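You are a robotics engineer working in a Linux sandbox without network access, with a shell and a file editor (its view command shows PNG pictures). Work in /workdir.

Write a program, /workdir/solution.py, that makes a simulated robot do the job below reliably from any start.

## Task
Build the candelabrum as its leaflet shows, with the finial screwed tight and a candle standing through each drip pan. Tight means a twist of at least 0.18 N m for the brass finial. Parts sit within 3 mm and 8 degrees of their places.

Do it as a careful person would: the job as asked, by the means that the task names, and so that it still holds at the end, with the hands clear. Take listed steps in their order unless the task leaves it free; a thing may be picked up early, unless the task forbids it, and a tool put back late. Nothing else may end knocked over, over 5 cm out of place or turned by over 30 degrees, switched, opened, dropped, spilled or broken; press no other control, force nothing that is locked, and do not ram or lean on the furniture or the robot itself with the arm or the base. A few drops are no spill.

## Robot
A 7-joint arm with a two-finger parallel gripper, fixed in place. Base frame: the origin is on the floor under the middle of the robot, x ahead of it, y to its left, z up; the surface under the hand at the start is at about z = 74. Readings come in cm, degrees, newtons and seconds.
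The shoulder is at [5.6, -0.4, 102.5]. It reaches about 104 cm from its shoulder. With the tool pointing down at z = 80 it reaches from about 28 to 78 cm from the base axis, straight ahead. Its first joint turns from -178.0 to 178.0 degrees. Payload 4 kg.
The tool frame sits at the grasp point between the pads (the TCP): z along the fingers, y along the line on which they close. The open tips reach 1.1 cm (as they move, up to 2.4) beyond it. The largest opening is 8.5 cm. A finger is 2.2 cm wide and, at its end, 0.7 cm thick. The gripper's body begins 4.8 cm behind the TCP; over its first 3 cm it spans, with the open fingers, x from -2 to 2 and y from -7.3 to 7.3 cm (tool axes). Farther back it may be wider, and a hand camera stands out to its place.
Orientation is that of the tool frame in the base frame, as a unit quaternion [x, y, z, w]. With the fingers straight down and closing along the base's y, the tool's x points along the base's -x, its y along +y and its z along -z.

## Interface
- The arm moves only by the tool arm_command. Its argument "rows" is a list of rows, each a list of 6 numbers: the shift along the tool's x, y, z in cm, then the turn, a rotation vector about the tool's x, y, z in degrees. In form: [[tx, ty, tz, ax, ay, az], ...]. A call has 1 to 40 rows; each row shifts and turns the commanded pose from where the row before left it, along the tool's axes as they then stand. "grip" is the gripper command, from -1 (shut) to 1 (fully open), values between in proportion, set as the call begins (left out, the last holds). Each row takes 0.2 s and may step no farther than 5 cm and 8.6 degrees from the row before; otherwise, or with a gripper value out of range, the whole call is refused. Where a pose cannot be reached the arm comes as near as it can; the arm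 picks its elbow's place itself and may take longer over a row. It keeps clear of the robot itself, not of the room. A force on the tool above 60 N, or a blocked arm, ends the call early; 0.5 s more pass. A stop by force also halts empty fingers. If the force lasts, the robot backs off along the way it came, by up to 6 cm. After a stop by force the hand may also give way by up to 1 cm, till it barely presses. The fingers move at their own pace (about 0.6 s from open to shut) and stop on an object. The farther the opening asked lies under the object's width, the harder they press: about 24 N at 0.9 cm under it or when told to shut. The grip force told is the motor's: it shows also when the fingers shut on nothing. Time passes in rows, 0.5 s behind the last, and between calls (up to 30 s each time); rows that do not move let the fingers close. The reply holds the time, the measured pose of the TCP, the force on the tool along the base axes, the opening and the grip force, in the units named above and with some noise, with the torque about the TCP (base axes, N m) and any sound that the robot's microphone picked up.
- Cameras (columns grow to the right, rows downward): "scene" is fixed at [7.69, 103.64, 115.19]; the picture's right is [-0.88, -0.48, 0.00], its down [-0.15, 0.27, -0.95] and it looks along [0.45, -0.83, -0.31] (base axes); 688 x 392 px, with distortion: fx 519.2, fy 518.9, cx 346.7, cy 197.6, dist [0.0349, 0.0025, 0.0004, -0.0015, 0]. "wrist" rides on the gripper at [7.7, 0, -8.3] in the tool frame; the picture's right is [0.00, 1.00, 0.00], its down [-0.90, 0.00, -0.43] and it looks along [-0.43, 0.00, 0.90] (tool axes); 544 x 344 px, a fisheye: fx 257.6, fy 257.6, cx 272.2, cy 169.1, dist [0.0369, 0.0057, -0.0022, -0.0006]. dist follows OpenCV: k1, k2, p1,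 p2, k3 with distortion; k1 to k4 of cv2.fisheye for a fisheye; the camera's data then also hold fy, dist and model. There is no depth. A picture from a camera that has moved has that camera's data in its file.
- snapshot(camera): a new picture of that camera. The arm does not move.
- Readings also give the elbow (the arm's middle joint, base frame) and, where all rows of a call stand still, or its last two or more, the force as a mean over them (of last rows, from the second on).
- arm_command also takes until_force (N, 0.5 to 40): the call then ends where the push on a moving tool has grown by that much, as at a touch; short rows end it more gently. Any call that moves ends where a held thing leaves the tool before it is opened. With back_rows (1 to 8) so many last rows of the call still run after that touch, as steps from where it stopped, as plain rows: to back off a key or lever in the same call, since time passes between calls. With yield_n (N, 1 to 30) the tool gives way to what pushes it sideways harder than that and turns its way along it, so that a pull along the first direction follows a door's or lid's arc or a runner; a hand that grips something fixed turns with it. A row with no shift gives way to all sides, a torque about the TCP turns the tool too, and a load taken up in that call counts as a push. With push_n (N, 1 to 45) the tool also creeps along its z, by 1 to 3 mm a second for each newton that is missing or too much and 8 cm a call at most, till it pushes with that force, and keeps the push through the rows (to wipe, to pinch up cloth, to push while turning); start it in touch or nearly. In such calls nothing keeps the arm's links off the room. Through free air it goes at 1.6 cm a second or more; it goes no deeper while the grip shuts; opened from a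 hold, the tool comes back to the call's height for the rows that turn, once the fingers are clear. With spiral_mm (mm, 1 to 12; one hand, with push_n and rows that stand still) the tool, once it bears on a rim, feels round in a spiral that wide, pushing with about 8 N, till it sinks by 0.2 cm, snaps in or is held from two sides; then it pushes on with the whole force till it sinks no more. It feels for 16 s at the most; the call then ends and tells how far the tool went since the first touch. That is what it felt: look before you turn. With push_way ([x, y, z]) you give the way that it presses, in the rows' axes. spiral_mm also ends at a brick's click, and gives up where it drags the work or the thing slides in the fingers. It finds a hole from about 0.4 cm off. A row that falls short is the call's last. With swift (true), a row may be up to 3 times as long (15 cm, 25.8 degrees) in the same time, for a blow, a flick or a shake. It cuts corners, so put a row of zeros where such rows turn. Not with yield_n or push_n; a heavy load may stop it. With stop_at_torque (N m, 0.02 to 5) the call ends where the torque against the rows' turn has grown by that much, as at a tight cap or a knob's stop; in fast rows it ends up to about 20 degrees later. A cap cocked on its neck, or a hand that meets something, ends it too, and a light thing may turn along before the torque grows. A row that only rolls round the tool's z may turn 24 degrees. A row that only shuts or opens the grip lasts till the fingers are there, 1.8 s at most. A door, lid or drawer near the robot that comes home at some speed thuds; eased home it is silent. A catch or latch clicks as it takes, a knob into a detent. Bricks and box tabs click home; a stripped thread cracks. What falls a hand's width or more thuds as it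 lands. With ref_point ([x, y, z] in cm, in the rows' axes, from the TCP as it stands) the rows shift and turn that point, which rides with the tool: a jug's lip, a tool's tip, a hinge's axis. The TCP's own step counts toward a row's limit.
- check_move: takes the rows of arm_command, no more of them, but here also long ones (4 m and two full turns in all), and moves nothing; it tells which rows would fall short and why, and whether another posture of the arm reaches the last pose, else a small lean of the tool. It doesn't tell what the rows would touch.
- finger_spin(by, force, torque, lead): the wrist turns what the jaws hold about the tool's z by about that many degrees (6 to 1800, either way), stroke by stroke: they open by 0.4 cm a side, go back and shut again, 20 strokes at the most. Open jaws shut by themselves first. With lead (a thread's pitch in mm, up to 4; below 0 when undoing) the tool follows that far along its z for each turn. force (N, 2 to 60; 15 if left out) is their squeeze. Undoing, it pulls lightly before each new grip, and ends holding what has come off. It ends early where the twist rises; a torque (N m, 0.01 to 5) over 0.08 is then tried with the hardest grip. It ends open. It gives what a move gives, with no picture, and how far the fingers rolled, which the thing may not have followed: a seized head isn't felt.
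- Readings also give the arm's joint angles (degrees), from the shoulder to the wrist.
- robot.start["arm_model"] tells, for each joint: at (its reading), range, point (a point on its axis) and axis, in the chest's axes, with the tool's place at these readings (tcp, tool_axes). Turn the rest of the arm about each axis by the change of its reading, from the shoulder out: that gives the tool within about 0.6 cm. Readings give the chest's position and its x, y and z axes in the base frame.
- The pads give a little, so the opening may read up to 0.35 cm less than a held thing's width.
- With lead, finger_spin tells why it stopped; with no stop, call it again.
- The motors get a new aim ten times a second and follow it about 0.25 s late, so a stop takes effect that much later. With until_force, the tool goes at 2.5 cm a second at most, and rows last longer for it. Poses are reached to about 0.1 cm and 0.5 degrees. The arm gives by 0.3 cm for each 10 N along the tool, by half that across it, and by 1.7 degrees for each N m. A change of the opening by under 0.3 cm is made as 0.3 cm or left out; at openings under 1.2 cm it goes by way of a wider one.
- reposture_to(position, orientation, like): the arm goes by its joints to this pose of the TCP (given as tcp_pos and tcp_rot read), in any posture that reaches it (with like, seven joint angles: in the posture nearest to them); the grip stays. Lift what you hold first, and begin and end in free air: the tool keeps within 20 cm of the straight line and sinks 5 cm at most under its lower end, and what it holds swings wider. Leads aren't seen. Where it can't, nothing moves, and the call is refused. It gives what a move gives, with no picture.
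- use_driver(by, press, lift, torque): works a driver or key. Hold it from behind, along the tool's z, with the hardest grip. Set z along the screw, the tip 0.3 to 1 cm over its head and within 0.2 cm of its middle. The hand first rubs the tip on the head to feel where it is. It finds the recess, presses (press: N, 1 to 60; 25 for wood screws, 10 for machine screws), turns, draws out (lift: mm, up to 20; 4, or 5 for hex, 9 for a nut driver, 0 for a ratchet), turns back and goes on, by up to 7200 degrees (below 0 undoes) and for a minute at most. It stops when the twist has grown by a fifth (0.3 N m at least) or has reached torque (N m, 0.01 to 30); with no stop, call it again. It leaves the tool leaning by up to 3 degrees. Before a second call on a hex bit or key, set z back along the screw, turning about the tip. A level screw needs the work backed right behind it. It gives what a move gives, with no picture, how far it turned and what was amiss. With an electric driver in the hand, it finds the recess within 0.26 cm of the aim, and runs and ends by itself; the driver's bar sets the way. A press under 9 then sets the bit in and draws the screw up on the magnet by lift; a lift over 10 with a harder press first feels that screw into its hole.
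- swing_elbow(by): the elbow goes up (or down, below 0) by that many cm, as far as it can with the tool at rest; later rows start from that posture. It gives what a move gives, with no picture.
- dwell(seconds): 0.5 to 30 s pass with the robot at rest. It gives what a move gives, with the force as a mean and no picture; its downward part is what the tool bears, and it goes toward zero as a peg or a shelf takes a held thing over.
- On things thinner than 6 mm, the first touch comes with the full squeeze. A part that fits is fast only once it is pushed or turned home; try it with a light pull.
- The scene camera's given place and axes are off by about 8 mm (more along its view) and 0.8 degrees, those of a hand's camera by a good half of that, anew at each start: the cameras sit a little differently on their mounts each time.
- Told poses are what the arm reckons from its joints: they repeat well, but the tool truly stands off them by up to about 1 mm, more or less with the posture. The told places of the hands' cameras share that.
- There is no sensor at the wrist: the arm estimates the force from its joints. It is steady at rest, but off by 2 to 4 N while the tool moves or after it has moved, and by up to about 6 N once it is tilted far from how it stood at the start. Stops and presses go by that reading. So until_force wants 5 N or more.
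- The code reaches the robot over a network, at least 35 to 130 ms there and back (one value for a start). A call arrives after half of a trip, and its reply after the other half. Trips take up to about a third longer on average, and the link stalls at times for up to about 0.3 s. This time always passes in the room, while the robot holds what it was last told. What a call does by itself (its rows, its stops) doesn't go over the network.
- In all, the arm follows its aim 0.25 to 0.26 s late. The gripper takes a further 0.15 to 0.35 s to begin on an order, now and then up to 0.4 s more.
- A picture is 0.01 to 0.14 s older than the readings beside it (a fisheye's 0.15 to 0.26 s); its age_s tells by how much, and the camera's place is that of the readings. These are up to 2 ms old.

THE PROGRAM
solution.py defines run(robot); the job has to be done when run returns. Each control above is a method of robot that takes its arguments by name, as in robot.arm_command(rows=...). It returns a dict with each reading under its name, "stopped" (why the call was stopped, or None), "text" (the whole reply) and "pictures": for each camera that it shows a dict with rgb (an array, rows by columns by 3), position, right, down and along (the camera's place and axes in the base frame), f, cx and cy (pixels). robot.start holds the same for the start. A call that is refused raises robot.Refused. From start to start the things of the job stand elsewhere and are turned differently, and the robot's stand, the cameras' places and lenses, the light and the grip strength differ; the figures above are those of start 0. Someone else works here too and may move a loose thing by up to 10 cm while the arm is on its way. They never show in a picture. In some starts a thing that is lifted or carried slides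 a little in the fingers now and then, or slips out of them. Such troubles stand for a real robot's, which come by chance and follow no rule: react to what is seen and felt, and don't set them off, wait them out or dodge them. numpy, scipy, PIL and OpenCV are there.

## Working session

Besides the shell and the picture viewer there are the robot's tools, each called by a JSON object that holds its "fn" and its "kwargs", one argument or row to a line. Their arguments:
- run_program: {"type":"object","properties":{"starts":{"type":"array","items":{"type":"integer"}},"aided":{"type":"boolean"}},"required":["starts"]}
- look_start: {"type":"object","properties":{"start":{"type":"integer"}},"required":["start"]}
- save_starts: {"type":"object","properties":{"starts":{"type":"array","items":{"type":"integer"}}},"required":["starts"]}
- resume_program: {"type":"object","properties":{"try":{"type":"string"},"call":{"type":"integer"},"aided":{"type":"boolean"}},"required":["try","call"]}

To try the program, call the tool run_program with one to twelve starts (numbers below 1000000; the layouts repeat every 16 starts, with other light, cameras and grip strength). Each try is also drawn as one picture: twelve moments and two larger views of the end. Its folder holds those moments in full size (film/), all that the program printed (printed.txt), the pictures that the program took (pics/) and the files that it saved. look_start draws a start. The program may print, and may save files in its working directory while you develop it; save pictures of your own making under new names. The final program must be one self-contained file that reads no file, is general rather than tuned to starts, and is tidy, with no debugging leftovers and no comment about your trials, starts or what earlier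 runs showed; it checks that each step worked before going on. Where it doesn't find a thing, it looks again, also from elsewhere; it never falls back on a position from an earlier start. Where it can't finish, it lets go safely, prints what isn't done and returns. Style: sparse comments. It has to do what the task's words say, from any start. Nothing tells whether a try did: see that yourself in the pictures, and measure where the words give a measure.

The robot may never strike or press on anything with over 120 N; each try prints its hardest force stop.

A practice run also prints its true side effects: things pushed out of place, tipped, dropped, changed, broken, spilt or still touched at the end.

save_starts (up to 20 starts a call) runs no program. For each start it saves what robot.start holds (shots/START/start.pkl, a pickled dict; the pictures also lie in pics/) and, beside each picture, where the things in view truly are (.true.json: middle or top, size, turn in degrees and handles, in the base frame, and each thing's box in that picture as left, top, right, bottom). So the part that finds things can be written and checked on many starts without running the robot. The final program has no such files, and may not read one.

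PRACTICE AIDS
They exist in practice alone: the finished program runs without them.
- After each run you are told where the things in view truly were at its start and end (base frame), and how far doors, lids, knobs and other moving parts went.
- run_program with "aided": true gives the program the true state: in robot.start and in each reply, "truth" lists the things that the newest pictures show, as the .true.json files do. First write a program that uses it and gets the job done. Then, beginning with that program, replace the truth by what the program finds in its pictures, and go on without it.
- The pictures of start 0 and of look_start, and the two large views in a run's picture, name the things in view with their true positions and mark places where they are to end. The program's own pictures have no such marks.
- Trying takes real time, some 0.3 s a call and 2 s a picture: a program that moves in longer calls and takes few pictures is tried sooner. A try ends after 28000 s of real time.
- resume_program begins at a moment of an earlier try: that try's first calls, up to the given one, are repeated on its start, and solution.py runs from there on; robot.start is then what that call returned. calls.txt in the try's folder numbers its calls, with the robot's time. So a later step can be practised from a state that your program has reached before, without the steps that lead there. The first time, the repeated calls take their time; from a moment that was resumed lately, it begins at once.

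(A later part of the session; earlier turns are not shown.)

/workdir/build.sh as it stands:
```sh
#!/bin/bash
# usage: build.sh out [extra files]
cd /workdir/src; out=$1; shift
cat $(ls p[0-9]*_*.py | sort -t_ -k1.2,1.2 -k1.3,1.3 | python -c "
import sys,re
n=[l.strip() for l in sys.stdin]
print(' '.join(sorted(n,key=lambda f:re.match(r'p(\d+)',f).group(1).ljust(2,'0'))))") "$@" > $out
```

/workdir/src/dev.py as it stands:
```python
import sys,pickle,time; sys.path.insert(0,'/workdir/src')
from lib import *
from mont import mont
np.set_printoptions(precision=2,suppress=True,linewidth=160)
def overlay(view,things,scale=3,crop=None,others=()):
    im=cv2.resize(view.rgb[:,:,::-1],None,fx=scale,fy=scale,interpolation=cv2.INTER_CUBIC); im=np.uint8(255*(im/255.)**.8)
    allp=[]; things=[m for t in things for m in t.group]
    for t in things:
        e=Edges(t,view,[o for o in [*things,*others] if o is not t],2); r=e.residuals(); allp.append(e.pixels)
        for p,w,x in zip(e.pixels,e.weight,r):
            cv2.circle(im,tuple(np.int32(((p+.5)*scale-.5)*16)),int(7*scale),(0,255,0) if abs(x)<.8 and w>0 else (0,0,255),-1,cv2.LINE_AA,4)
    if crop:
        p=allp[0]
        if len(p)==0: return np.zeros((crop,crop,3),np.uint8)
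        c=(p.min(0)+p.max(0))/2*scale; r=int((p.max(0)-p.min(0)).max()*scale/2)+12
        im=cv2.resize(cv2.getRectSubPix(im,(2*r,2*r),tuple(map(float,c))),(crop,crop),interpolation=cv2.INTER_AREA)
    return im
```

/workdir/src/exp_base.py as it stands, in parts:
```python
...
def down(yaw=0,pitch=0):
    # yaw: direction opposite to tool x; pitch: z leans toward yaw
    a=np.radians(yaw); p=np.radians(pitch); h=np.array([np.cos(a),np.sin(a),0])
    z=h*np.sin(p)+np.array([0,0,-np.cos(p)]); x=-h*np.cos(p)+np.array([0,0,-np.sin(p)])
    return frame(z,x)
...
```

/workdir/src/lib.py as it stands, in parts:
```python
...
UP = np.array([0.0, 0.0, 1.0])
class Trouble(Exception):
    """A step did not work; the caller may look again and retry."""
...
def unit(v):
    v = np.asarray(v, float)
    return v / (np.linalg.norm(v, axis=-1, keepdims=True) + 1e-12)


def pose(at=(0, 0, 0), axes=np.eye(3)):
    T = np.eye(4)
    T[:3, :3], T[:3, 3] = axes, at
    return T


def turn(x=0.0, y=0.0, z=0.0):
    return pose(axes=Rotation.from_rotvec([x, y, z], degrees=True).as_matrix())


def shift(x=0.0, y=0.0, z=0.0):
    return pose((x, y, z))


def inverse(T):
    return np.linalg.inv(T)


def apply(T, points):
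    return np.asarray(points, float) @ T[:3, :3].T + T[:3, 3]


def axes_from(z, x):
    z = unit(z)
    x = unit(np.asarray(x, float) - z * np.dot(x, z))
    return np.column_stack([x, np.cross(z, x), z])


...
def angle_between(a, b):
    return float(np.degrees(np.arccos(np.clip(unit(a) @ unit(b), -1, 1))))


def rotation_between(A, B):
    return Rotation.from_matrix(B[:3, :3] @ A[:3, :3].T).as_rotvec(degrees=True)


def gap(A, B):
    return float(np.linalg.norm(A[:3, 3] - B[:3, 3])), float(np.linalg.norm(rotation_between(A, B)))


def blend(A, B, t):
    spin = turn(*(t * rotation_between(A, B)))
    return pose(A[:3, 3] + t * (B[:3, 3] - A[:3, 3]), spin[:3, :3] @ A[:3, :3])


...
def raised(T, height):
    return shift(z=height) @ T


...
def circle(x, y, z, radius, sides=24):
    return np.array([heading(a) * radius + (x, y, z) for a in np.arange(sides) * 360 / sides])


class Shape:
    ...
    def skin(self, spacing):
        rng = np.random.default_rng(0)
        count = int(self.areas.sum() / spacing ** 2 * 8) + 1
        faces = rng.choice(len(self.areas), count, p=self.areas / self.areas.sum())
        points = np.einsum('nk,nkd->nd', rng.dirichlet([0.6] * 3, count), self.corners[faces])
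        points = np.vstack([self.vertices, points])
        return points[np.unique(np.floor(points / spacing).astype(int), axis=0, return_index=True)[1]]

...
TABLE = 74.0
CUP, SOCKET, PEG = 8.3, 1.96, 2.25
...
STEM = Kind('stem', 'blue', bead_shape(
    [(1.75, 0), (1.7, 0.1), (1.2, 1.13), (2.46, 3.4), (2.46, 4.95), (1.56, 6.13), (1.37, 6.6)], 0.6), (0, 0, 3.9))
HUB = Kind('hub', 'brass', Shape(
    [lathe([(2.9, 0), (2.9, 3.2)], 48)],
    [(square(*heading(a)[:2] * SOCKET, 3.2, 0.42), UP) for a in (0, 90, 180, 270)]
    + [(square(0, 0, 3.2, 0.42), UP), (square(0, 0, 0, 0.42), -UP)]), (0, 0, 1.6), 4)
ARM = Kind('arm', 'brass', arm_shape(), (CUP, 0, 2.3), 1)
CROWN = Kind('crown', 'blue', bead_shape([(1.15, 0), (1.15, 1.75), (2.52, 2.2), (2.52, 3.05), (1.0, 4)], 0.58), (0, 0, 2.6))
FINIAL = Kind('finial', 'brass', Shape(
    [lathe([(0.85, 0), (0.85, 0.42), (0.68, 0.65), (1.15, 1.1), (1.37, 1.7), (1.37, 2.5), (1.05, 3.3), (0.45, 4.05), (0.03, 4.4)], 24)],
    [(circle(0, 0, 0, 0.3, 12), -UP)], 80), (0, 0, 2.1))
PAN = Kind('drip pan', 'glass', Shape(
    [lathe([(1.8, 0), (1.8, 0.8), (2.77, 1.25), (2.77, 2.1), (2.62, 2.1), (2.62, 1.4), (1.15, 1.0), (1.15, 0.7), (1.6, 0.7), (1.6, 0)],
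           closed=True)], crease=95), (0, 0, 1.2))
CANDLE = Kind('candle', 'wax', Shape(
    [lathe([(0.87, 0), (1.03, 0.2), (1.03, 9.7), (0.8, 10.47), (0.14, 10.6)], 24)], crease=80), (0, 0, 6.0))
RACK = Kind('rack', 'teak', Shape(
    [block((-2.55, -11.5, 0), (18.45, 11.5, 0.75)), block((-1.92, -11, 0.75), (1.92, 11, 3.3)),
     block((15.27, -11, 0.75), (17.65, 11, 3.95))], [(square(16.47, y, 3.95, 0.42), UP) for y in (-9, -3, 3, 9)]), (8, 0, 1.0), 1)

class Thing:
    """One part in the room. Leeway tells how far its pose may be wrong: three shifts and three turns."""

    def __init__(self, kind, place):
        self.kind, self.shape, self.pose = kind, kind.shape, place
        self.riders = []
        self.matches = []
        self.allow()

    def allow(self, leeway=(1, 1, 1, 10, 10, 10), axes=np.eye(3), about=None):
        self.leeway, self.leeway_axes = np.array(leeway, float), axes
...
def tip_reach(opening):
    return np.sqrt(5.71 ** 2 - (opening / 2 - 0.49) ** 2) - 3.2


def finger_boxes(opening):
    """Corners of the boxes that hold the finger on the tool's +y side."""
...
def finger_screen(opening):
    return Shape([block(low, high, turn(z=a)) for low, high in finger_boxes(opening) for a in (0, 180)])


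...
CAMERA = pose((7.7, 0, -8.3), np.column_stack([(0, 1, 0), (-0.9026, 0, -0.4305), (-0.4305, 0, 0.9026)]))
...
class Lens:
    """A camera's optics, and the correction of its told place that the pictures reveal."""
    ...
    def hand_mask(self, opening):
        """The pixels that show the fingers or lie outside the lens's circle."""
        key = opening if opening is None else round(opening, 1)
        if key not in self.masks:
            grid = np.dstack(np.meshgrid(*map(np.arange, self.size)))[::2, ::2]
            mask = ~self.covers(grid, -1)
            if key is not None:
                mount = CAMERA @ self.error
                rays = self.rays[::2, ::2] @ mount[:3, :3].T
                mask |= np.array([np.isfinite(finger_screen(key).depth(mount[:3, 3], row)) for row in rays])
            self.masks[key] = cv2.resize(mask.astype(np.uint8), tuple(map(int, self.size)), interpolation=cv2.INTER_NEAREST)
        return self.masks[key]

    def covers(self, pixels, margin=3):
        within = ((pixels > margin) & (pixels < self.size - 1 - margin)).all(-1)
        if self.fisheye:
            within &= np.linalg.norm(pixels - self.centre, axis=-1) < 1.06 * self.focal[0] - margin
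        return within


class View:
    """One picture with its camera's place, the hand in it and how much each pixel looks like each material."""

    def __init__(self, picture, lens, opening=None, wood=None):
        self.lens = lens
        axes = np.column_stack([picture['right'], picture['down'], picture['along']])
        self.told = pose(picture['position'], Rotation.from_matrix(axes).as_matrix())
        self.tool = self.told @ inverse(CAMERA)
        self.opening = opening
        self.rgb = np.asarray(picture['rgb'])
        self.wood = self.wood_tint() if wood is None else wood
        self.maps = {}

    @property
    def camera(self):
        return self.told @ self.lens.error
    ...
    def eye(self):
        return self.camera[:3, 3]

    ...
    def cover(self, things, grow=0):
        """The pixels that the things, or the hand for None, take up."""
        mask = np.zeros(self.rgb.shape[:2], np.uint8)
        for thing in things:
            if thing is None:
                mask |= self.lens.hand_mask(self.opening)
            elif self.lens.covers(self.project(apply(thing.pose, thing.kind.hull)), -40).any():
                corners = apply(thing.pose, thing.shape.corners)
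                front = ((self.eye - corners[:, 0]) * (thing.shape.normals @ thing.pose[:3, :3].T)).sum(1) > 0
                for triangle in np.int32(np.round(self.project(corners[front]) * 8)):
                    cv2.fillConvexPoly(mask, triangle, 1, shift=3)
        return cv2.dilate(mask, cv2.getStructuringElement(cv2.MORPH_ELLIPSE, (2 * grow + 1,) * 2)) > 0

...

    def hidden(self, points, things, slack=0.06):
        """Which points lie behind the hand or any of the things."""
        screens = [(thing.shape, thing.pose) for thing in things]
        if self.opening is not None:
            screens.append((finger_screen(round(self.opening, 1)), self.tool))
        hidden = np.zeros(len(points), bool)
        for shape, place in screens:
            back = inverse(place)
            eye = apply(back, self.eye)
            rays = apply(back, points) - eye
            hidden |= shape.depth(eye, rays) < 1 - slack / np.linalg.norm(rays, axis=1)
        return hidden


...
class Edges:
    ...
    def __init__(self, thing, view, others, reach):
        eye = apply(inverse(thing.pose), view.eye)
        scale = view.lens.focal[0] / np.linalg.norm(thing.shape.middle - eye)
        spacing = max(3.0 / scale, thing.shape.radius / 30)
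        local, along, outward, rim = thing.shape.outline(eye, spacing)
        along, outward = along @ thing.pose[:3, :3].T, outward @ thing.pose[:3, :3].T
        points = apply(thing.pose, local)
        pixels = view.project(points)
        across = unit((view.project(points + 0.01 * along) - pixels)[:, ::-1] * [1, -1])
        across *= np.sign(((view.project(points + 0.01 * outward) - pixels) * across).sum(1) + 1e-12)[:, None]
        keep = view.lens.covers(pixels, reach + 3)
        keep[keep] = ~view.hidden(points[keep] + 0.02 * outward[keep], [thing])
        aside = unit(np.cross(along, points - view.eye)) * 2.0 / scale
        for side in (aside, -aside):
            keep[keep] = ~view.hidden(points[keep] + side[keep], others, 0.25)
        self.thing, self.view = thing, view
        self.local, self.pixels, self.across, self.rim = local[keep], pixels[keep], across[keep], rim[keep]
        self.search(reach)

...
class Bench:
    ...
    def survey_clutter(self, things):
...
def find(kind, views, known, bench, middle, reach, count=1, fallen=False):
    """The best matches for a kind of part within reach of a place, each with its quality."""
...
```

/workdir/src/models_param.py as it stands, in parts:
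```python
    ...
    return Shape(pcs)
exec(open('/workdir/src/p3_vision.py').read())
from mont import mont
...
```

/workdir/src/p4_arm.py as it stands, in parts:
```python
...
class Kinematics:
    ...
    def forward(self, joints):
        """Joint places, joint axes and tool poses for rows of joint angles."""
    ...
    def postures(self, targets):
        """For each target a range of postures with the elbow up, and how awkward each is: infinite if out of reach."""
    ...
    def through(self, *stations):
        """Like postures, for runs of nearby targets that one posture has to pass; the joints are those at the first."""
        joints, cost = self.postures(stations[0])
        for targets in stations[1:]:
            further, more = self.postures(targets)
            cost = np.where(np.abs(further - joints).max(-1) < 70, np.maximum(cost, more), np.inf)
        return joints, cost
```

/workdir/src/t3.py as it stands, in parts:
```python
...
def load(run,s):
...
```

```bash
cd /workdir/src; cat >> p4_arm.py <<'E'


class Hand:
    """The robot's controls, in terms of tool poses."""

    def __init__(self, robot):
        self.robot, self.reading = robot, robot.start
        self.kinematics = Kinematics(robot.start)
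        self.lens = Lens(robot.start['pictures']['wrist'])
        self.wood = None

    def do(self, control, **arguments):
        try:
            self.reading = getattr(self.robot, control)(**arguments)
        except self.robot.Refused as refusal:
            raise Trouble(f'{control} was refused: {refusal}') from None
        return self.reading['stopped']

    @property
    def tool(self):
        return pose(self.reading['tcp_pos'], Rotation.from_quat(self.reading['tcp_rot']).as_matrix())

    @property
    def joints(self):
        return np.array(self.reading['joint angles'], float)

    @property
    def opening(self):
        return float(np.clip(self.reading['opening'], 0, 8.5))

    @property
    def force(self):
        return np.array(self.reading['force'], float)

    def move(self, target, pace=2.0, **options):
        """Goes straight to the target by so many cm a row; tells why it stopped short, if it did."""
        start = self.tool
        distance, angle = gap(start, target)
        count = int(max(distance / pace, angle / min(6.0, 5 * pace))) + 1
        stations = [blend(start, target, k / count) for k in range(count + 1)]
        steps = [inverse(a) @ b for a, b in zip(stations, stations[1:])]
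        rows = [[*step[:3, 3].tolist(), *rotation_between(np.eye(4), step).tolist()] for step in steps]
        for k in range(0, count, 40):
            stopped = self.do('arm_command', rows=rows[k:k + 40], **options)
            if stopped:
                return stopped
        return None

    def swing(self, posture):
        """Goes by the joints, in stretches short enough to stay near the path that was checked."""
        start = self.joints
        count = int(np.abs(posture - start).max() / 75) + 1
        for tool, joints in zip(*(lambda way: (self.kinematics.forward(way)[2], way))(np.linspace(start, posture, count + 1)[1:])):
            stopped = self.do('reposture_to', position=tool[:3, 3].tolist(), like=joints.tolist(),
                              orientation=Rotation.from_matrix(tool[:3, :3]).as_quat().tolist())
            if stopped:
                return stopped
        return None

    def grip(self, opening):
        for _ in range(3):
            before = self.opening
            self.do('arm_command', rows=[[0] * 6] * 2, grip=float(np.clip(opening / 4.25 - 1, -1, 1)))
            if abs(self.opening - opening) < 0.25 or self.reading['grasp_force'] > 10 and abs(self.opening - before) < 0.05:
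                break

    def look(self):
        self.do('dwell', seconds=0.5)
        return View(self.robot.snapshot(camera='wrist')['pictures']['wrist'], self.lens, self.opening, self.wood)
E
python - <<'E'
s=open('p4_arm.py').read()
s=s.replace('''        start = self.joints
        count = int(np.abs(posture - start).max() / 75) + 1
        for tool, joints in zip(*(lambda way: (self.kinematics.forward(way)[2], way))(np.linspace(start, posture, count + 1)[1:])):
''','''        way = np.linspace(self.joints, posture, int(np.abs(posture - self.joints).max() / 75) + 2)[1:]
        for joints, tool in zip(way, self.kinematics.forward(way)[2]):
''')
open('p4_arm.py','w').write(s)
E
cat > p5_plan.py <<'E'


# ---------------------------------------------------------------- keeping clear

HAND_BOXES = [((5.8, 0, -12.0), (10.0, 2.0, -7.3)), ((3.0, 0, -18.0), (8.7, 4.6, -12.0)), ((-5.7, 0, -12.3), (0, 1.9, -7.3))]
WRIST_RADIUS, WRIST_SPAN = 4.4, (-33.0, -7.8)


@functools.lru_cache(64)
def hand_bulk(opening):
    """The hand's boxes on its +y side, and the corners that can come nearest to a table."""
    boxes = np.array(finger_boxes(opening) + HAND_BOXES)
    corners = np.vstack([list(itertools.product(*box.T)) for box in boxes])
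    rings = [circle(0, 0, z, WRIST_RADIUS, 12) for z in WRIST_SPAN]
    return boxes.astype(np.float32), np.vstack([corners, corners * [1, -1, 1], *rings])


def hand_gap(tool, opening, points):
    """The least distance from the hand to the points, as far as 4 cm."""
    local = ((points - tool[:3, 3]) @ tool[:3, :3]).astype(np.float32)
    local = local[(np.abs(local[:, 1]) < 11.5) & (np.abs(local[:, 0] - 2) < 12) & (local[:, 2] < 6.5)]
    local[:, 1] = np.abs(local[:, 1])
    along = np.maximum(np.maximum(WRIST_SPAN[0] - local[:, 2], local[:, 2] - WRIST_SPAN[1]), 0)
    least = np.hypot(np.maximum(np.hypot(local[:, 0], local[:, 1]) - WRIST_RADIUS, 0), along).min(initial=4.0)
    for low, high in hand_bulk(round(opening, 1))[0]:
        outside = np.maximum(np.maximum(low - local, local - high), 0)
        least = min(least, np.sqrt(np.einsum('nd,nd->n', outside, outside).min(initial=16.0)))
    return float(least)


def lowest(tool, opening, carried=()):
    return float((np.vstack([hand_bulk(round(opening, 1))[1], *carried]) @ tool[2, :3]).min() + tool[2, 3])


def skin_of(things):
    return np.vstack([np.zeros((0, 3))] + [apply(member.pose, member.kind.skin) for thing in things for member in thing.group])


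class Space:
    """All that stands in the way, as points."""

    def __init__(self, bench, things):
        self.points = np.vstack([bench.clutter, skin_of(things)])
        self.tree = cKDTree(self.points)
        self.tall = self.points[self.points[:, 2] > TABLE + 8][::3]

    def hand(self, tool, opening):
        return min(hand_gap(tool, opening, self.points), lowest(tool, opening) - TABLE)

    def part(self, points):
        return min(self.tree.query(points, distance_upper_bound=4.0)[0].min(), points[:, 2].min() - TABLE, 4.0)

    def links(self, joint_places):
        least = joint_places[[3, 5], 2].min() - TABLE
        for a, b in (joint_places[[1, 3]], joint_places[[3, 5]]):
            t = np.clip((self.tall - a) @ (b - a) / ((b - a) @ (b - a)), 0, 1)
            least = np.linalg.norm(self.tall - a - t[:, None] * (b - a), axis=1).min(initial=least)
        return least - 6.5

    def along(self, start, end, opening, carried=None, step=2.5):
        """The least gap on a straight way, its start left out."""
        count = int(gap(start, end)[0] / step) + 1
        least = 4.0
        for tool in (blend(start, end, (k + 1) / count) for k in range(count)):
            least = min(least, self.hand(tool, opening), 4.0 if carried is None else self.part(apply(tool, carried)))
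            if least < 0.15:
                break
        return least


def crowding(distance, least=0.25):
    return np.inf if distance < least else 0.6 / distance - 0.15


# ---------------------------------------------------------------- choosing grasps

GRIPS = {STEM: ((0, 0, 4.2), 4.95), HUB: ((0, 0, 1.9), 5.8), ARM: ((CUP, 0, 2.5), 2.9), CROWN: ((0, 0, 2.65), 5.1),
         FINIAL: ((0, 0, 2.1), 2.75), PAN: ((0, 0, 1.7), 5.55), CANDLE: ((0, 0, 8.8), 2.06)}
TURNS = np.arange(0, 360, 15)


@functools.lru_cache(None)
def grasps(kind):
    """Tool poses in the part's frame by style and by turn about the gripped axis, and how poor each is."""
    centre, width = GRIPS[kind]
    poses, costs = [], []
    for tilt, (depth, aside, cost) in itertools.product(range(-100, 101, 10), ((1.4, 0, 0), (0.9, 0, 0.5), (0.7, 0.4, 1.5))):
        style = turn(x=180) @ turn(y=tilt) @ shift(aside * np.sign(tilt), 0, depth - tip_reach(width))
        poses.append([shift(*centre) @ turn(z=a) @ style for a in TURNS])
        crosswise = 6 * np.cos(np.radians(TURNS)) ** 2 if kind is ARM else 0 * TURNS
        costs.append(cost + (tilt / 70) ** 2 + 0.7 * (tilt < 0) + crosswise)
    return np.array(poses), np.array(costs)


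class Goal:
    """Where a part is to go, and for how many cm it has to slide down to get there."""

    def __init__(self, kind, place, slide, host=None, upright_tool=False):
        self.kind, self.place, self.slide, self.host, self.upright_tool = kind, place, slide, host, upright_tool


class Plan:
    """A grasp with its way in, and the pose in which the part is put down."""

    def __init__(self, cost, thing, hold, opening, back, goal, place):
        self.cost, self.thing, self.hold, self.opening, self.back, self.goal, self.place = cost, thing, hold, opening, back, goal, place


class Planner:
    def __init__(self, kinematics, space, ceiling):
        self.kinematics, self.space, self.ceiling = kinematics, space, ceiling

    def above(self, tool, opening, carried=()):
        """The pose over the given one at which the hand and its load clear all loose things."""
        high = raised(tool, max(self.ceiling - lowest(tool, opening, carried), 0))
        arm = self.kinematics
        wrist = high[:3, 3] - arm.hand * high[:3, 2] - arm.shoulder
        out = np.linalg.norm(wrist[:2])
        most = np.sqrt(max((0.975 * (arm.upper + arm.fore)) ** 2 - wrist[2] ** 2, 1))
        return pose(-unit(wrist * [1, 1, 0]) * max(out - most, 0)) @ high

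    def ease(self, tools, rise):
        """How awkward it is for the arm to come down to each pose."""
        return self.kinematics.through(tools, shift(z=rise) @ tools)[1].min(1)

    def posture(self, stations, near):
        """The best joint angles at the first station for going on through the others."""
        joints, costs = (values[0] for values in self.kinematics.through(*stations))
        costs = costs + np.abs(joints - near).max(1) / 150
        last = self.kinematics.postures(stations[-1])[0][0]
        for k in np.argsort(costs):
            if np.isfinite(costs[k]) and self.space.links(self.kinematics.forward(last[[k]])[0][0]) > 0:
                return joints[k]
        return None

    def pick_cost(self, thing, tool):
        """How tight it is to take a part by this tool pose, with the opening and the way in that suit."""
        width = GRIPS[thing.kind][1]
        own = skin_of([thing])
        if lowest(tool, width) < TABLE + 0.15:
            return np.inf, None, None
        for opening, extra in ((width + 1.6, 0), (width + 0.9, 1)):
            room = min(hand_gap(tool, opening, self.space.points), hand_gap(tool, opening, own) + 1.0)
            if room > 0.3 + 0.3 * (not extra) and hand_gap(tool, opening, own) > 0.25:
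                break
        else:
            return np.inf, None, None
        carried = apply(inverse(tool), own[::2])
        for back in (5.0, 11.0):
            before = tool @ shift(z=-back)
            high = self.above(before, opening)
            way_in = min(self.space.along(tool, before, opening, step=1.8), self.space.along(before, high, opening, step=4) - 0.5)
            if way_in < 0.3 or min(hand_gap(tool @ shift(z=-d), opening, own) for d in (1.5, 3.0)) < 0.25:
                continue
            out = lift_path(tool, back, thing.kind)
            out.append(self.above(out[-1], width, [carried]))
            way_out = min(self.space.along(a, b, width, carried, 3.0) for a, b in zip(out, out[1:]))
            if way_out > 0.3 and self.posture([high, before, tool], 0) is not None:
                cost = extra + (back > 5) + crowding(min(room, way_in + 0.5)) + 0.5 * crowding(way_out)
                return cost + 6 * tool[2, 1] ** 2 + 0.3 * crowding(lowest(tool, width) - TABLE, 0.1), opening, back
        return np.inf, None, None

    def place_cost(self, goal, tool, carried):
        width = GRIPS[goal.kind][1]
        room = min(self.space.hand(tool, width), self.space.hand(tool, width + 1.2))
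        if room < 0.15:
            return np.inf
        entry = raised(tool, goal.slide + 1)
        away = tool @ shift(z=-5)
        high = self.above(entry, width, [carried])
        room = min(room + 0.2, self.space.along(tool, entry, width), self.space.along(entry, high, width, step=4))
        if room < 0.3 or self.posture([high, entry, tool], 0) is None:
            return np.inf
        return crowding(min(room, self.space.along(tool, away, width + 1.2), self.space.along(away, self.above(away, width + 1.2), width + 1.2, step=4)))

    def best(self, thing, goal, places):
        """The cheapest way to bring a part to a goal, or None. Places keeps what is known about the goal."""
        kind = thing.kind
        holds, poorness = grasps(kind)
        frame = thing.pose if kind.fold or thing.tilt < 5 or thing.tilt > 175 else pose(thing.pose[:3, 3], axes_from(thing.pose[:3, 2], UP))
        picks, puts = frame @ holds, goal.place @ holds
        if goal.upright_tool:
            poorness = np.where(holds[..., 2, 2] < -0.999, poorness, np.inf)
        taking = poorness + np.where(picks[..., 2, 2] < -0.1, self.ease(picks, 5).reshape(poorness.shape), np.inf)
        if 'ease' not in places:
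            places['ease'] = self.ease(puts, goal.slide + 2).reshape(poorness.shape)
        putting = places['ease']
        stride = len(TURNS) // kind.fold if kind.fold else 1
        queue = []
        for style, a in zip(*np.nonzero(np.isfinite(taking))):
            turns = np.arange(a % stride, len(TURNS), stride)
            turns = turns[np.argsort(putting[style, turns])]
            turns = turns[np.isfinite(putting[style, turns])]
            if len(turns):
                queue.append((taking[style, a] + putting[style, turns[0]], style, a, turns))
        best = None
        for least, style, a, turns in sorted(queue, key=lambda entry: entry[0]):
            if best and least + 0.8 > best.cost:
                break
            put_cost, put_turn = np.inf, None
            for b in turns:
                if putting[style, b] + 0.4 > put_cost:
                    break
                if (style, b) not in places:
                    places[style, b] = self.place_cost(goal, puts[style, b], apply(inverse(holds[style, b]), kind.hull))
                put_cost, put_turn = min((put_cost, put_turn), (putting[style, b] + places[style, b], b), key=lambda pair: pair[0])
            if put_cost + taking[style, a] < (best.cost if best else np.inf):
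                cost, opening, back = self.pick_cost(thing, picks[style, a])
                cost += taking[style, a] + put_cost
                if cost < (best.cost if best else np.inf):
                    hold = inverse(holds[style, a])
                    thing.pose = frame
                    best = Plan(cost, thing, hold, opening, back, goal, puts[style, put_turn] @ hold)
        return best


def lift_path(tool, back, kind):
    """The poses by which a part is taken up and, if it was reached from the side, drawn out."""
    lifted = raised(tool, 4.0 if kind in (CANDLE, ARM) else 1.5)
    return [tool, lifted] + [lifted @ shift(z=-back)] * (back > 5)
E
../build.sh lib.py
cat > t5.py <<'E'
from t3 import *
for s in map(int,sys.argv[1:]):
    views,known,bench,tr=load('005',s)
    known+=find(ARM,views,known,bench,known[0].centre,60,4)[:4]
    known+=find(FINIAL,views,known,bench,known[0].centre,60,1)[:1]
    bench.survey_clutter(known)
    K=Kinematics(pickle.load(open(f'../shots/{s}/start.pkl','rb')))
    base=known[0]; B=base.pose
    rack=[k for k in known if k.kind is RACK][0]; known+=rack.riders; rack.riders=[]
    arms=[B@turn(z=a)@shift(SOCKET,0,14.1) for a in (0,90,180,270)]
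    steps=[(STEM,[B@shift(z=4.3)],15.1),(HUB,[B@shift(z=10.9)],8.5),(ARM,arms,2.25),(CROWN,[B@shift(z=14.1)],5.3),(FINIAL,[pose((50,0,74))],0),(PAN,[a@shift(CUP,0,3.15) for a in arms],.7),(CANDLE,[a@shift(CUP,0,1.4) for a in arms],3.9)]
    print('start',s)
    for kind,goals,slide in steps:
        for g in goals:
            t0=time.time(); res=[]
            for th in [k for k in known if k.kind is kind]:
                P=Planner(K,Space(bench,[k for k in known if k is not th]),96)
                res.append((P.best(th,Goal(kind,g,slide),{}),th))
            def d(p):
                if p is None: return 'None'
                T=p.thing.pose@inverse(p.hold); U=p.place@inverse(p.hold)
                return '%.1f(%.0f/%.0f,o%.1f,b%d)'%(p.cost,angle_between(T[:3,2],-UP)*np.sign(T[2,0]+1e-6),angle_between(U[:3,2],-UP)*np.sign(U[2,0]+1e-6),p.opening-GRIPS[kind][1],p.back)
            print(' ',kind.name,'%.1fs'%(time.time()-t0),[d(p) for p,_ in res])
            p,th=min(res,key=lambda r:r[0].cost if r[0] else 99); known.remove(th); th.pose=g if kind is not FINIAL else B@shift(z=18.1); base.riders.append(th)
E
python t5.py 0 12
```

```text
start 0
  stem 0.6s ['1.6(50/50,o1.6,b5)']
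  hub 1.8s ['2.2(40/40,o1.6,b5)']
  arm 1.6s ['3.0(20/20,o1.6,b5)', '4.6(9/90,o1.6,b5)', '0.7(13/0,o1.6,b5)', '6.3(40/50,o1.6,b5)']
  arm 2.3s ['3.1(20/20,o1.6,b5)', 'None', '6.4(52/60,o1.6,b5)']
  arm 0.8s ['None', '8.2(29/40,o1.6,b5)']
  arm 0.5s ['None']
  crown 0.9s ['1.1(0/0,o1.6,b5)']
  finial 1.3s ['None']
  drip pan 2.2s ['2.2(30/30,o1.6,b5)', '1.5(-0/-0,o1.6,b5)', '1.2(0/-0,o1.6,b5)', '1.2(-0/-0,o1.6,b5)']
  drip pan 2.2s ['2.3(30/30,o1.6,b5)', '1.5(-0/-0,o1.6,b5)', '1.2(-0/-0,o1.6,b5)']
  drip pan 2.7s ['2.8(40/40,o1.6,b5)', '2.5(-20/-20,o1.6,b5)']
  drip pan 1.7s ['2.8(40/40,o1.6,b5)']
  candle 34.3s ['None', 'None', 'None', 'None']
  candle 32.5s ['None', 'None', 'None']
  candle 21.3s ['None', 'None']
  candle 12.2s ['None']
start 12
  stem 0.3s ['1.4(60/60,o1.6,b5)']
  hub 0.9s ['2.2(30/30,o1.6,b5)']
  arm 2.2s ['None', '4.2(19/10,o1.6,b5)', '0.3(4/-0,o1.6,b5)', '1.1(2/0,o1.6,b5)']
  arm 2.5s ['7.5(7/90,o0.9,b5)', '4.2(19/10,o1.6,b5)', '1.1(2/-0,o1.6,b5)']
  arm 2.5s ['7.1(7/90,o0.9,b5)', '7.6(28/20,o0.9,b5)']
  arm 0.5s ['5.7(17/20,o0.9,b5)']
  crown 1.1s ['1.3(10/10,o1.6,b5)']
  finial 0.2s ['None']
  drip pan 1.4s ['1.8(30/30,o1.6,b5)', '1.2(-0/-0,o1.6,b5)', 'None', '1.3(10/10,o1.6,b5)']
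  drip pan 0.9s ['1.8(30/30,o1.6,b5)', 'None', '1.3(10/10,o1.6,b5)']
  drip pan 0.8s ['1.8(30/30,o1.6,b5)', 'None']
  drip pan 0.6s ['None']
  candle 43.1s ['None', 'None', 'None', 'None']
  candle 39.8s ['None', 'None', 'None']
  candle 18.6s ['None', 'None']
  candle 11.4s ['None']
```

```bash
cd /workdir/src; python - <<'E'
s=open('p2_parts.py').read()
s=s.replace('''

class Thing:''','''RACK.skin = RACK.skin[cKDTree(np.c_[[0] * 4, [-9, -3, 3, 9]]).query(RACK.skin[:, :2])[0] > 1.55]
RACK.skin = RACK.skin[cKDTree(np.c_[[16.47] * 4, [-9, -3, 3, 9]]).query(RACK.skin[:, :2])[0] > 1.05]


class Thing:''')
open('p2_parts.py','w').write(s)
s=open('p5_plan.py').read()
s=s.replace('''    for tilt, (depth, aside, cost) in itertools.product(range(-100, 101, 10), ((1.4, 0, 0), (0.9, 0, 0.5), (0.7, 0.4, 1.5))):
        style = turn(x=180) @ turn(y=tilt) @ shift(aside * np.sign(tilt), 0, depth - tip_reach(width))
''','''    bites = ((1.4, 0, 0), (0.9, 0, 0.5), (0.85, 0.3, 0.9), (0.85, -0.3, 0.9), (0.6, 0.45, 2), (0.6, -0.45, 2))
    for tilt, (depth, aside, cost) in itertools.product(range(-100, 101, 10), bites):
        if aside and (tilt == 0 or kind is STEM):
            continue
        style = turn(x=180) @ turn(y=tilt) @ shift(aside, 0, depth - tip_reach(width))
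''')
s=s.replace('''[apply(member.pose, member.kind.skin) for thing in things for member in thing.group])''','''[apply(thing.pose, thing.kind.skin) for thing in things])''')
s=s.replace('''        taking = poorness + np.where(picks[..., 2, 2] < -0.1, self.ease(picks, 5).reshape(poorness.shape), np.inf)
''','''        bulk = hand_bulk(round(GRIPS[kind][1], 1))[1]
        possible = np.isfinite(poorness) & ((picks[..., 2, :3] @ bulk.T).min(-1) + picks[..., 2, 3] > TABLE + 0.15)
        taking = np.full(poorness.shape, np.inf)
        if possible.any():
            taking[possible] = poorness[possible] + 6 * picks[possible][:, 2, 1] ** 2 + self.ease(picks[possible], 5)
''')
s=s.replace('''        if lowest(tool, width) < TABLE + 0.15:
            return np.inf, None, None
''','')
s=s.replace("return cost + 6 * tool[2, 1] ** 2 + 0.3","return cost + 0.3")
s=s.replace('''        best = None
        for least, style, a, turns in sorted(queue, key=lambda entry: entry[0]):
''','''        best = None
        for least, style, a, turns in sorted(queue, key=lambda entry: entry[0])[:400]:
''')
open('p5_plan.py','w').write(s)
s=open('p3_vision.py').read()
s=s.replace('''        self.maps = {}

    @property
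    def camera''','''        self.load = None
        self.maps = {}

    @property
    def camera''')
s=s.replace('''        for thing in things:
            if thing is None:
                mask |= self.lens.hand_mask(self.opening)
            elif''','''        for thing in [*things, self.load] if None in things and self.load else things:
            if thing is None:
                mask |= self.lens.hand_mask(self.opening)
            elif''')
s=s.replace('''        screens = [(thing.shape, thing.pose) for thing in things]
        if self.opening is not None:
            screens.append((finger_screen(round(self.opening, 1)), self.tool))
''','''        screens = [(thing.shape, thing.pose) for thing in things]
        if hand:
            screens.append((finger_screen(round(self.opening, 1)), self.tool))
''')
s=s.replace("def hidden(self, points, things, slack=0.06):","def hidden(self, points, things, slack=0.06, hand=True):")
s=s.replace('''        keep = view.lens.covers(pixels, reach + 3)
        keep[keep] = ~view.hidden(points[keep] + 0.02 * outward[keep], [thing])
        aside = unit(np.cross(along, points - view.eye)) * 2.0 / scale
''','''        keep = ~view.hidden(points + 0.02 * outward, [thing], hand=False)
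        self.whole = keep.sum()
        keep &= view.lens.covers(pixels, reach + 3)
        aside = unit(np.cross(along, points - view.eye)) * 2.0 / scale
        others = [*others, view.load] if view.load and view.load is not thing else others
''')
s=s.replace("def __init__(self, picture, lens, opening=None, wood=None):","def __init__(self, picture, lens, opening, wood=None):")
s=s.replace("key = opening if opening is None else round(opening, 1)","key = round(opening, 1)")
s=s.replace('''            mask = ~self.covers(grid, -1)
            if key is not None:
                mount = CAMERA @ self.error
                rays = self.rays[::2, ::2] @ mount[:3, :3].T
                mask |= np.array([np.isfinite(finger_screen(key).depth(mount[:3, 3], row)) for row in rays])
''','''            mount = CAMERA @ self.error
            rays = self.rays[::2, ::2] @ mount[:3, :3].T
            mask = ~self.covers(grid, -1) | [np.isfinite(finger_screen(key).depth(mount[:3, 3], row)) for row in rays]
''')
open('p3_vision.py','w').write(s)
s=open('t5.py').read()
s=s.replace("Space(bench,[k for k in known if k is not th])","Space(bench,[m for k in known for m in k.group if m is not th])").replace("pose((50,0,74))","pose((35,0,74))")
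open('t5.py','w').write(s)
E
../build.sh lib.py; python t5.py 0 12 6 9
```

```text
start 0
  stem 0.3s ['1.6(50/50,o1.6,b5)']
  hub 1.3s ['2.2(40/40,o1.6,b5)']
  arm 2.0s ['3.4(20/20,o1.6,b5)', '4.6(9/90,o1.6,b5)', '0.7(13/0,o1.6,b5)', '6.3(40/50,o1.6,b5)']
  arm 2.2s ['3.5(20/20,o1.6,b5)', 'None', '6.4(52/60,o1.6,b5)']
  arm 0.6s ['None', '8.2(29/40,o1.6,b5)']
  arm 0.2s ['None']
  crown 1.0s ['1.1(0/0,o1.6,b5)']
  finial 1.1s ['4.1(-28/60,o1.6,b5)']
  drip pan 2.5s ['2.2(30/30,o1.6,b5)', '1.5(-0/-0,o1.6,b5)', '1.2(0/-0,o1.6,b5)', '1.2(-0/-0,o1.6,b5)']
  drip pan 2.1s ['2.3(30/30,o1.6,b5)', '1.5(-0/-0,o1.6,b5)', '1.2(-0/-0,o1.6,b5)']
  drip pan 3.2s ['2.8(40/40,o1.6,b5)', '2.5(-20/-20,o1.6,b5)']
  drip pan 1.9s ['2.8(40/40,o1.6,b5)']
  candle 1.6s ['0.6(10/10,o1.6,b5)', '0.7(0/-0,o1.6,b5)', '0.6(0/-0,o1.6,b5)', '0.6(0/-0,o1.6,b5)']
  candle 1.1s ['0.6(10/10,o1.6,b5)', '0.7(0/-0,o1.6,b5)', '0.6(0/-0,o1.6,b5)']
  candle 0.8s ['0.6(10/10,o1.6,b5)', '0.7(0/0,o1.6,b5)']
  candle 0.4s ['0.6(10/10,o1.6,b5)']
start 12
  stem 0.2s ['1.4(60/60,o1.6,b5)']
  hub 1.1s ['2.2(30/30,o1.6,b5)']
  arm 1.8s ['None', '3.7(11/10,o1.6,b5)', '0.3(4/-0,o1.6,b5)', '0.7(2/0,o1.6,b5)']
  arm 2.5s ['7.6(7/90,o0.9,b5)', '3.7(19/10,o1.6,b5)', '0.7(2/-0,o1.6,b5)']
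  arm 3.5s ['7.2(7/90,o0.9,b5)', '6.8(9/10,o0.9,b5)']
  arm 0.2s ['None']
  crown 1.3s ['1.3(10/10,o1.6,b5)']
  finial 0.2s ['None']
  drip pan 1.5s ['1.8(30/30,o1.6,b5)', '1.2(-0/-0,o1.6,b5)', 'None', '1.3(10/10,o1.6,b5)']
  drip pan 1.0s ['1.8(30/30,o1.6,b5)', 'None', '1.3(10/10,o1.6,b5)']
  drip pan 0.7s ['1.8(30/30,o1.6,b5)', 'None']
  drip pan 0.3s ['None']
  candle 1.5s ['0.7(-0/-0,o1.6,b5)', '0.7(-0/-0,o1.6,b5)', '0.6(-0/-0,o1.6,b5)', '0.6(-0/-0,o1.6,b5)']
  candle 1.2s ['0.7(-0/-0,o1.6,b5)', '0.7(-0/-0,o1.6,b5)', '0.6(-0/-0,o1.6,b5)']
  candle 0.8s ['0.7(20/20,o1.6,b5)', '0.8(20/20,o1.6,b5)']
  candle 0.4s ['0.9(20/20,o1.6,b5)']
start 6
  stem 0.4s ['1.6(50/50,o1.6,b5)']
  hub 2.3s ['2.9(40/40,o1.6,b5)']
  arm 1.5s ['0.5(12/10,o1.6,b5)', '5.2(8/-80,o1.6,b5)', '4.3(-8/80,o1.6,b5)', '1.3(13/10,o1.6,b5)']
  arm 0.8s ['None', 'None', '1.2(22/20,o1.6,b5)']
  arm 0.5s ['None', '4.1(-8/80,o1.6,b5)']
  arm 0.2s ['None']
  crown 3.1s ['3.1(50/50,o1.6,b5)']
  finial 0.7s ['None']
  drip pan 2.3s ['1.2(0/-0,o1.6,b5)', '1.2(0/-0,o1.6,b5)', '1.2(0/-0,o1.6,b5)', '1.8(0/-0,o1.6,b5)']
  drip pan 1.8s ['1.2(0/-0,o1.6,b5)', '1.2(0/-0,o1.6,b5)', '1.8(0/-0,o1.6,b5)']
  drip pan 2.1s ['1.2(0/-0,o1.6,b5)', '2.4(-20/-20,o1.6,b5)']
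  drip pan 1.7s ['2.4(-20/-20,o1.6,b5)']
  candle 1.8s ['0.7(0/-0,o1.6,b5)', '0.7(0/-0,o1.6,b5)', '0.6(0/-0,o1.6,b5)', '0.6(0/-0,o1.6,b5)']
  candle 1.3s ['0.7(0/-0,o1.6,b5)', '0.7(0/-0,o1.6,b5)', '0.6(0/-0,o1.6,b5)']
  candle 0.8s ['0.6(10/10,o1.6,b5)', '0.7(10/10,o1.6,b5)']
  candle 0.4s ['0.6(0/0,o1.6,b5)']
start 9
  stem 0.3s ['1.7(50/50,o1.6,b5)']
  hub 1.5s ['2.1(30/30,o1.6,b5)']
  arm 1.4s ['3.7(-9/80,o1.6,b5)', 'None', 'None', 'None']
  arm 1.0s ['1.3(50/50,o1.6,b5)', 'None', 'None']
  arm 0.8s ['None', 'None']
  arm 0.2s ['None']
  crown 0.9s ['1.4(20/20,o1.6,b5)']
  finial 1.0s ['5.5(-18/70,o1.6,b5)']
  drip pan 2.4s ['1.6(20/20,o1.6,b5)', '1.6(20/20,o1.6,b5)', '1.5(20/20,o1.6,b5)', '1.6(20/20,o1.6,b5)']
  drip pan 1.8s ['1.6(20/20,o1.6,b5)', '1.6(20/20,o1.6,b5)', '1.6(20/20,o1.6,b5)']
  drip pan 1.5s ['1.2(0/0,o1.6,b5)', '1.6(10/10,o1.6,b5)']
  drip pan 0.6s ['1.6(10/10,o1.6,b5)']
  candle 2.7s ['1.0(30/30,o1.6,b5)', '1.1(30/30,o1.6,b5)', '0.9(30/30,o1.6,b5)', '1.0(30/30,o1.6,b5)']
  candle 1.6s ['0.8(20/20,o1.6,b5)', '0.7(20/20,o1.6,b5)', '0.7(20/20,o1.6,b5)']
  candle 0.8s ['0.7(0/0,o1.6,b5)', '0.7(0/0,o1.6,b5)']
  candle 0.5s ['0.7(10/10,o1.6,b5)']
```

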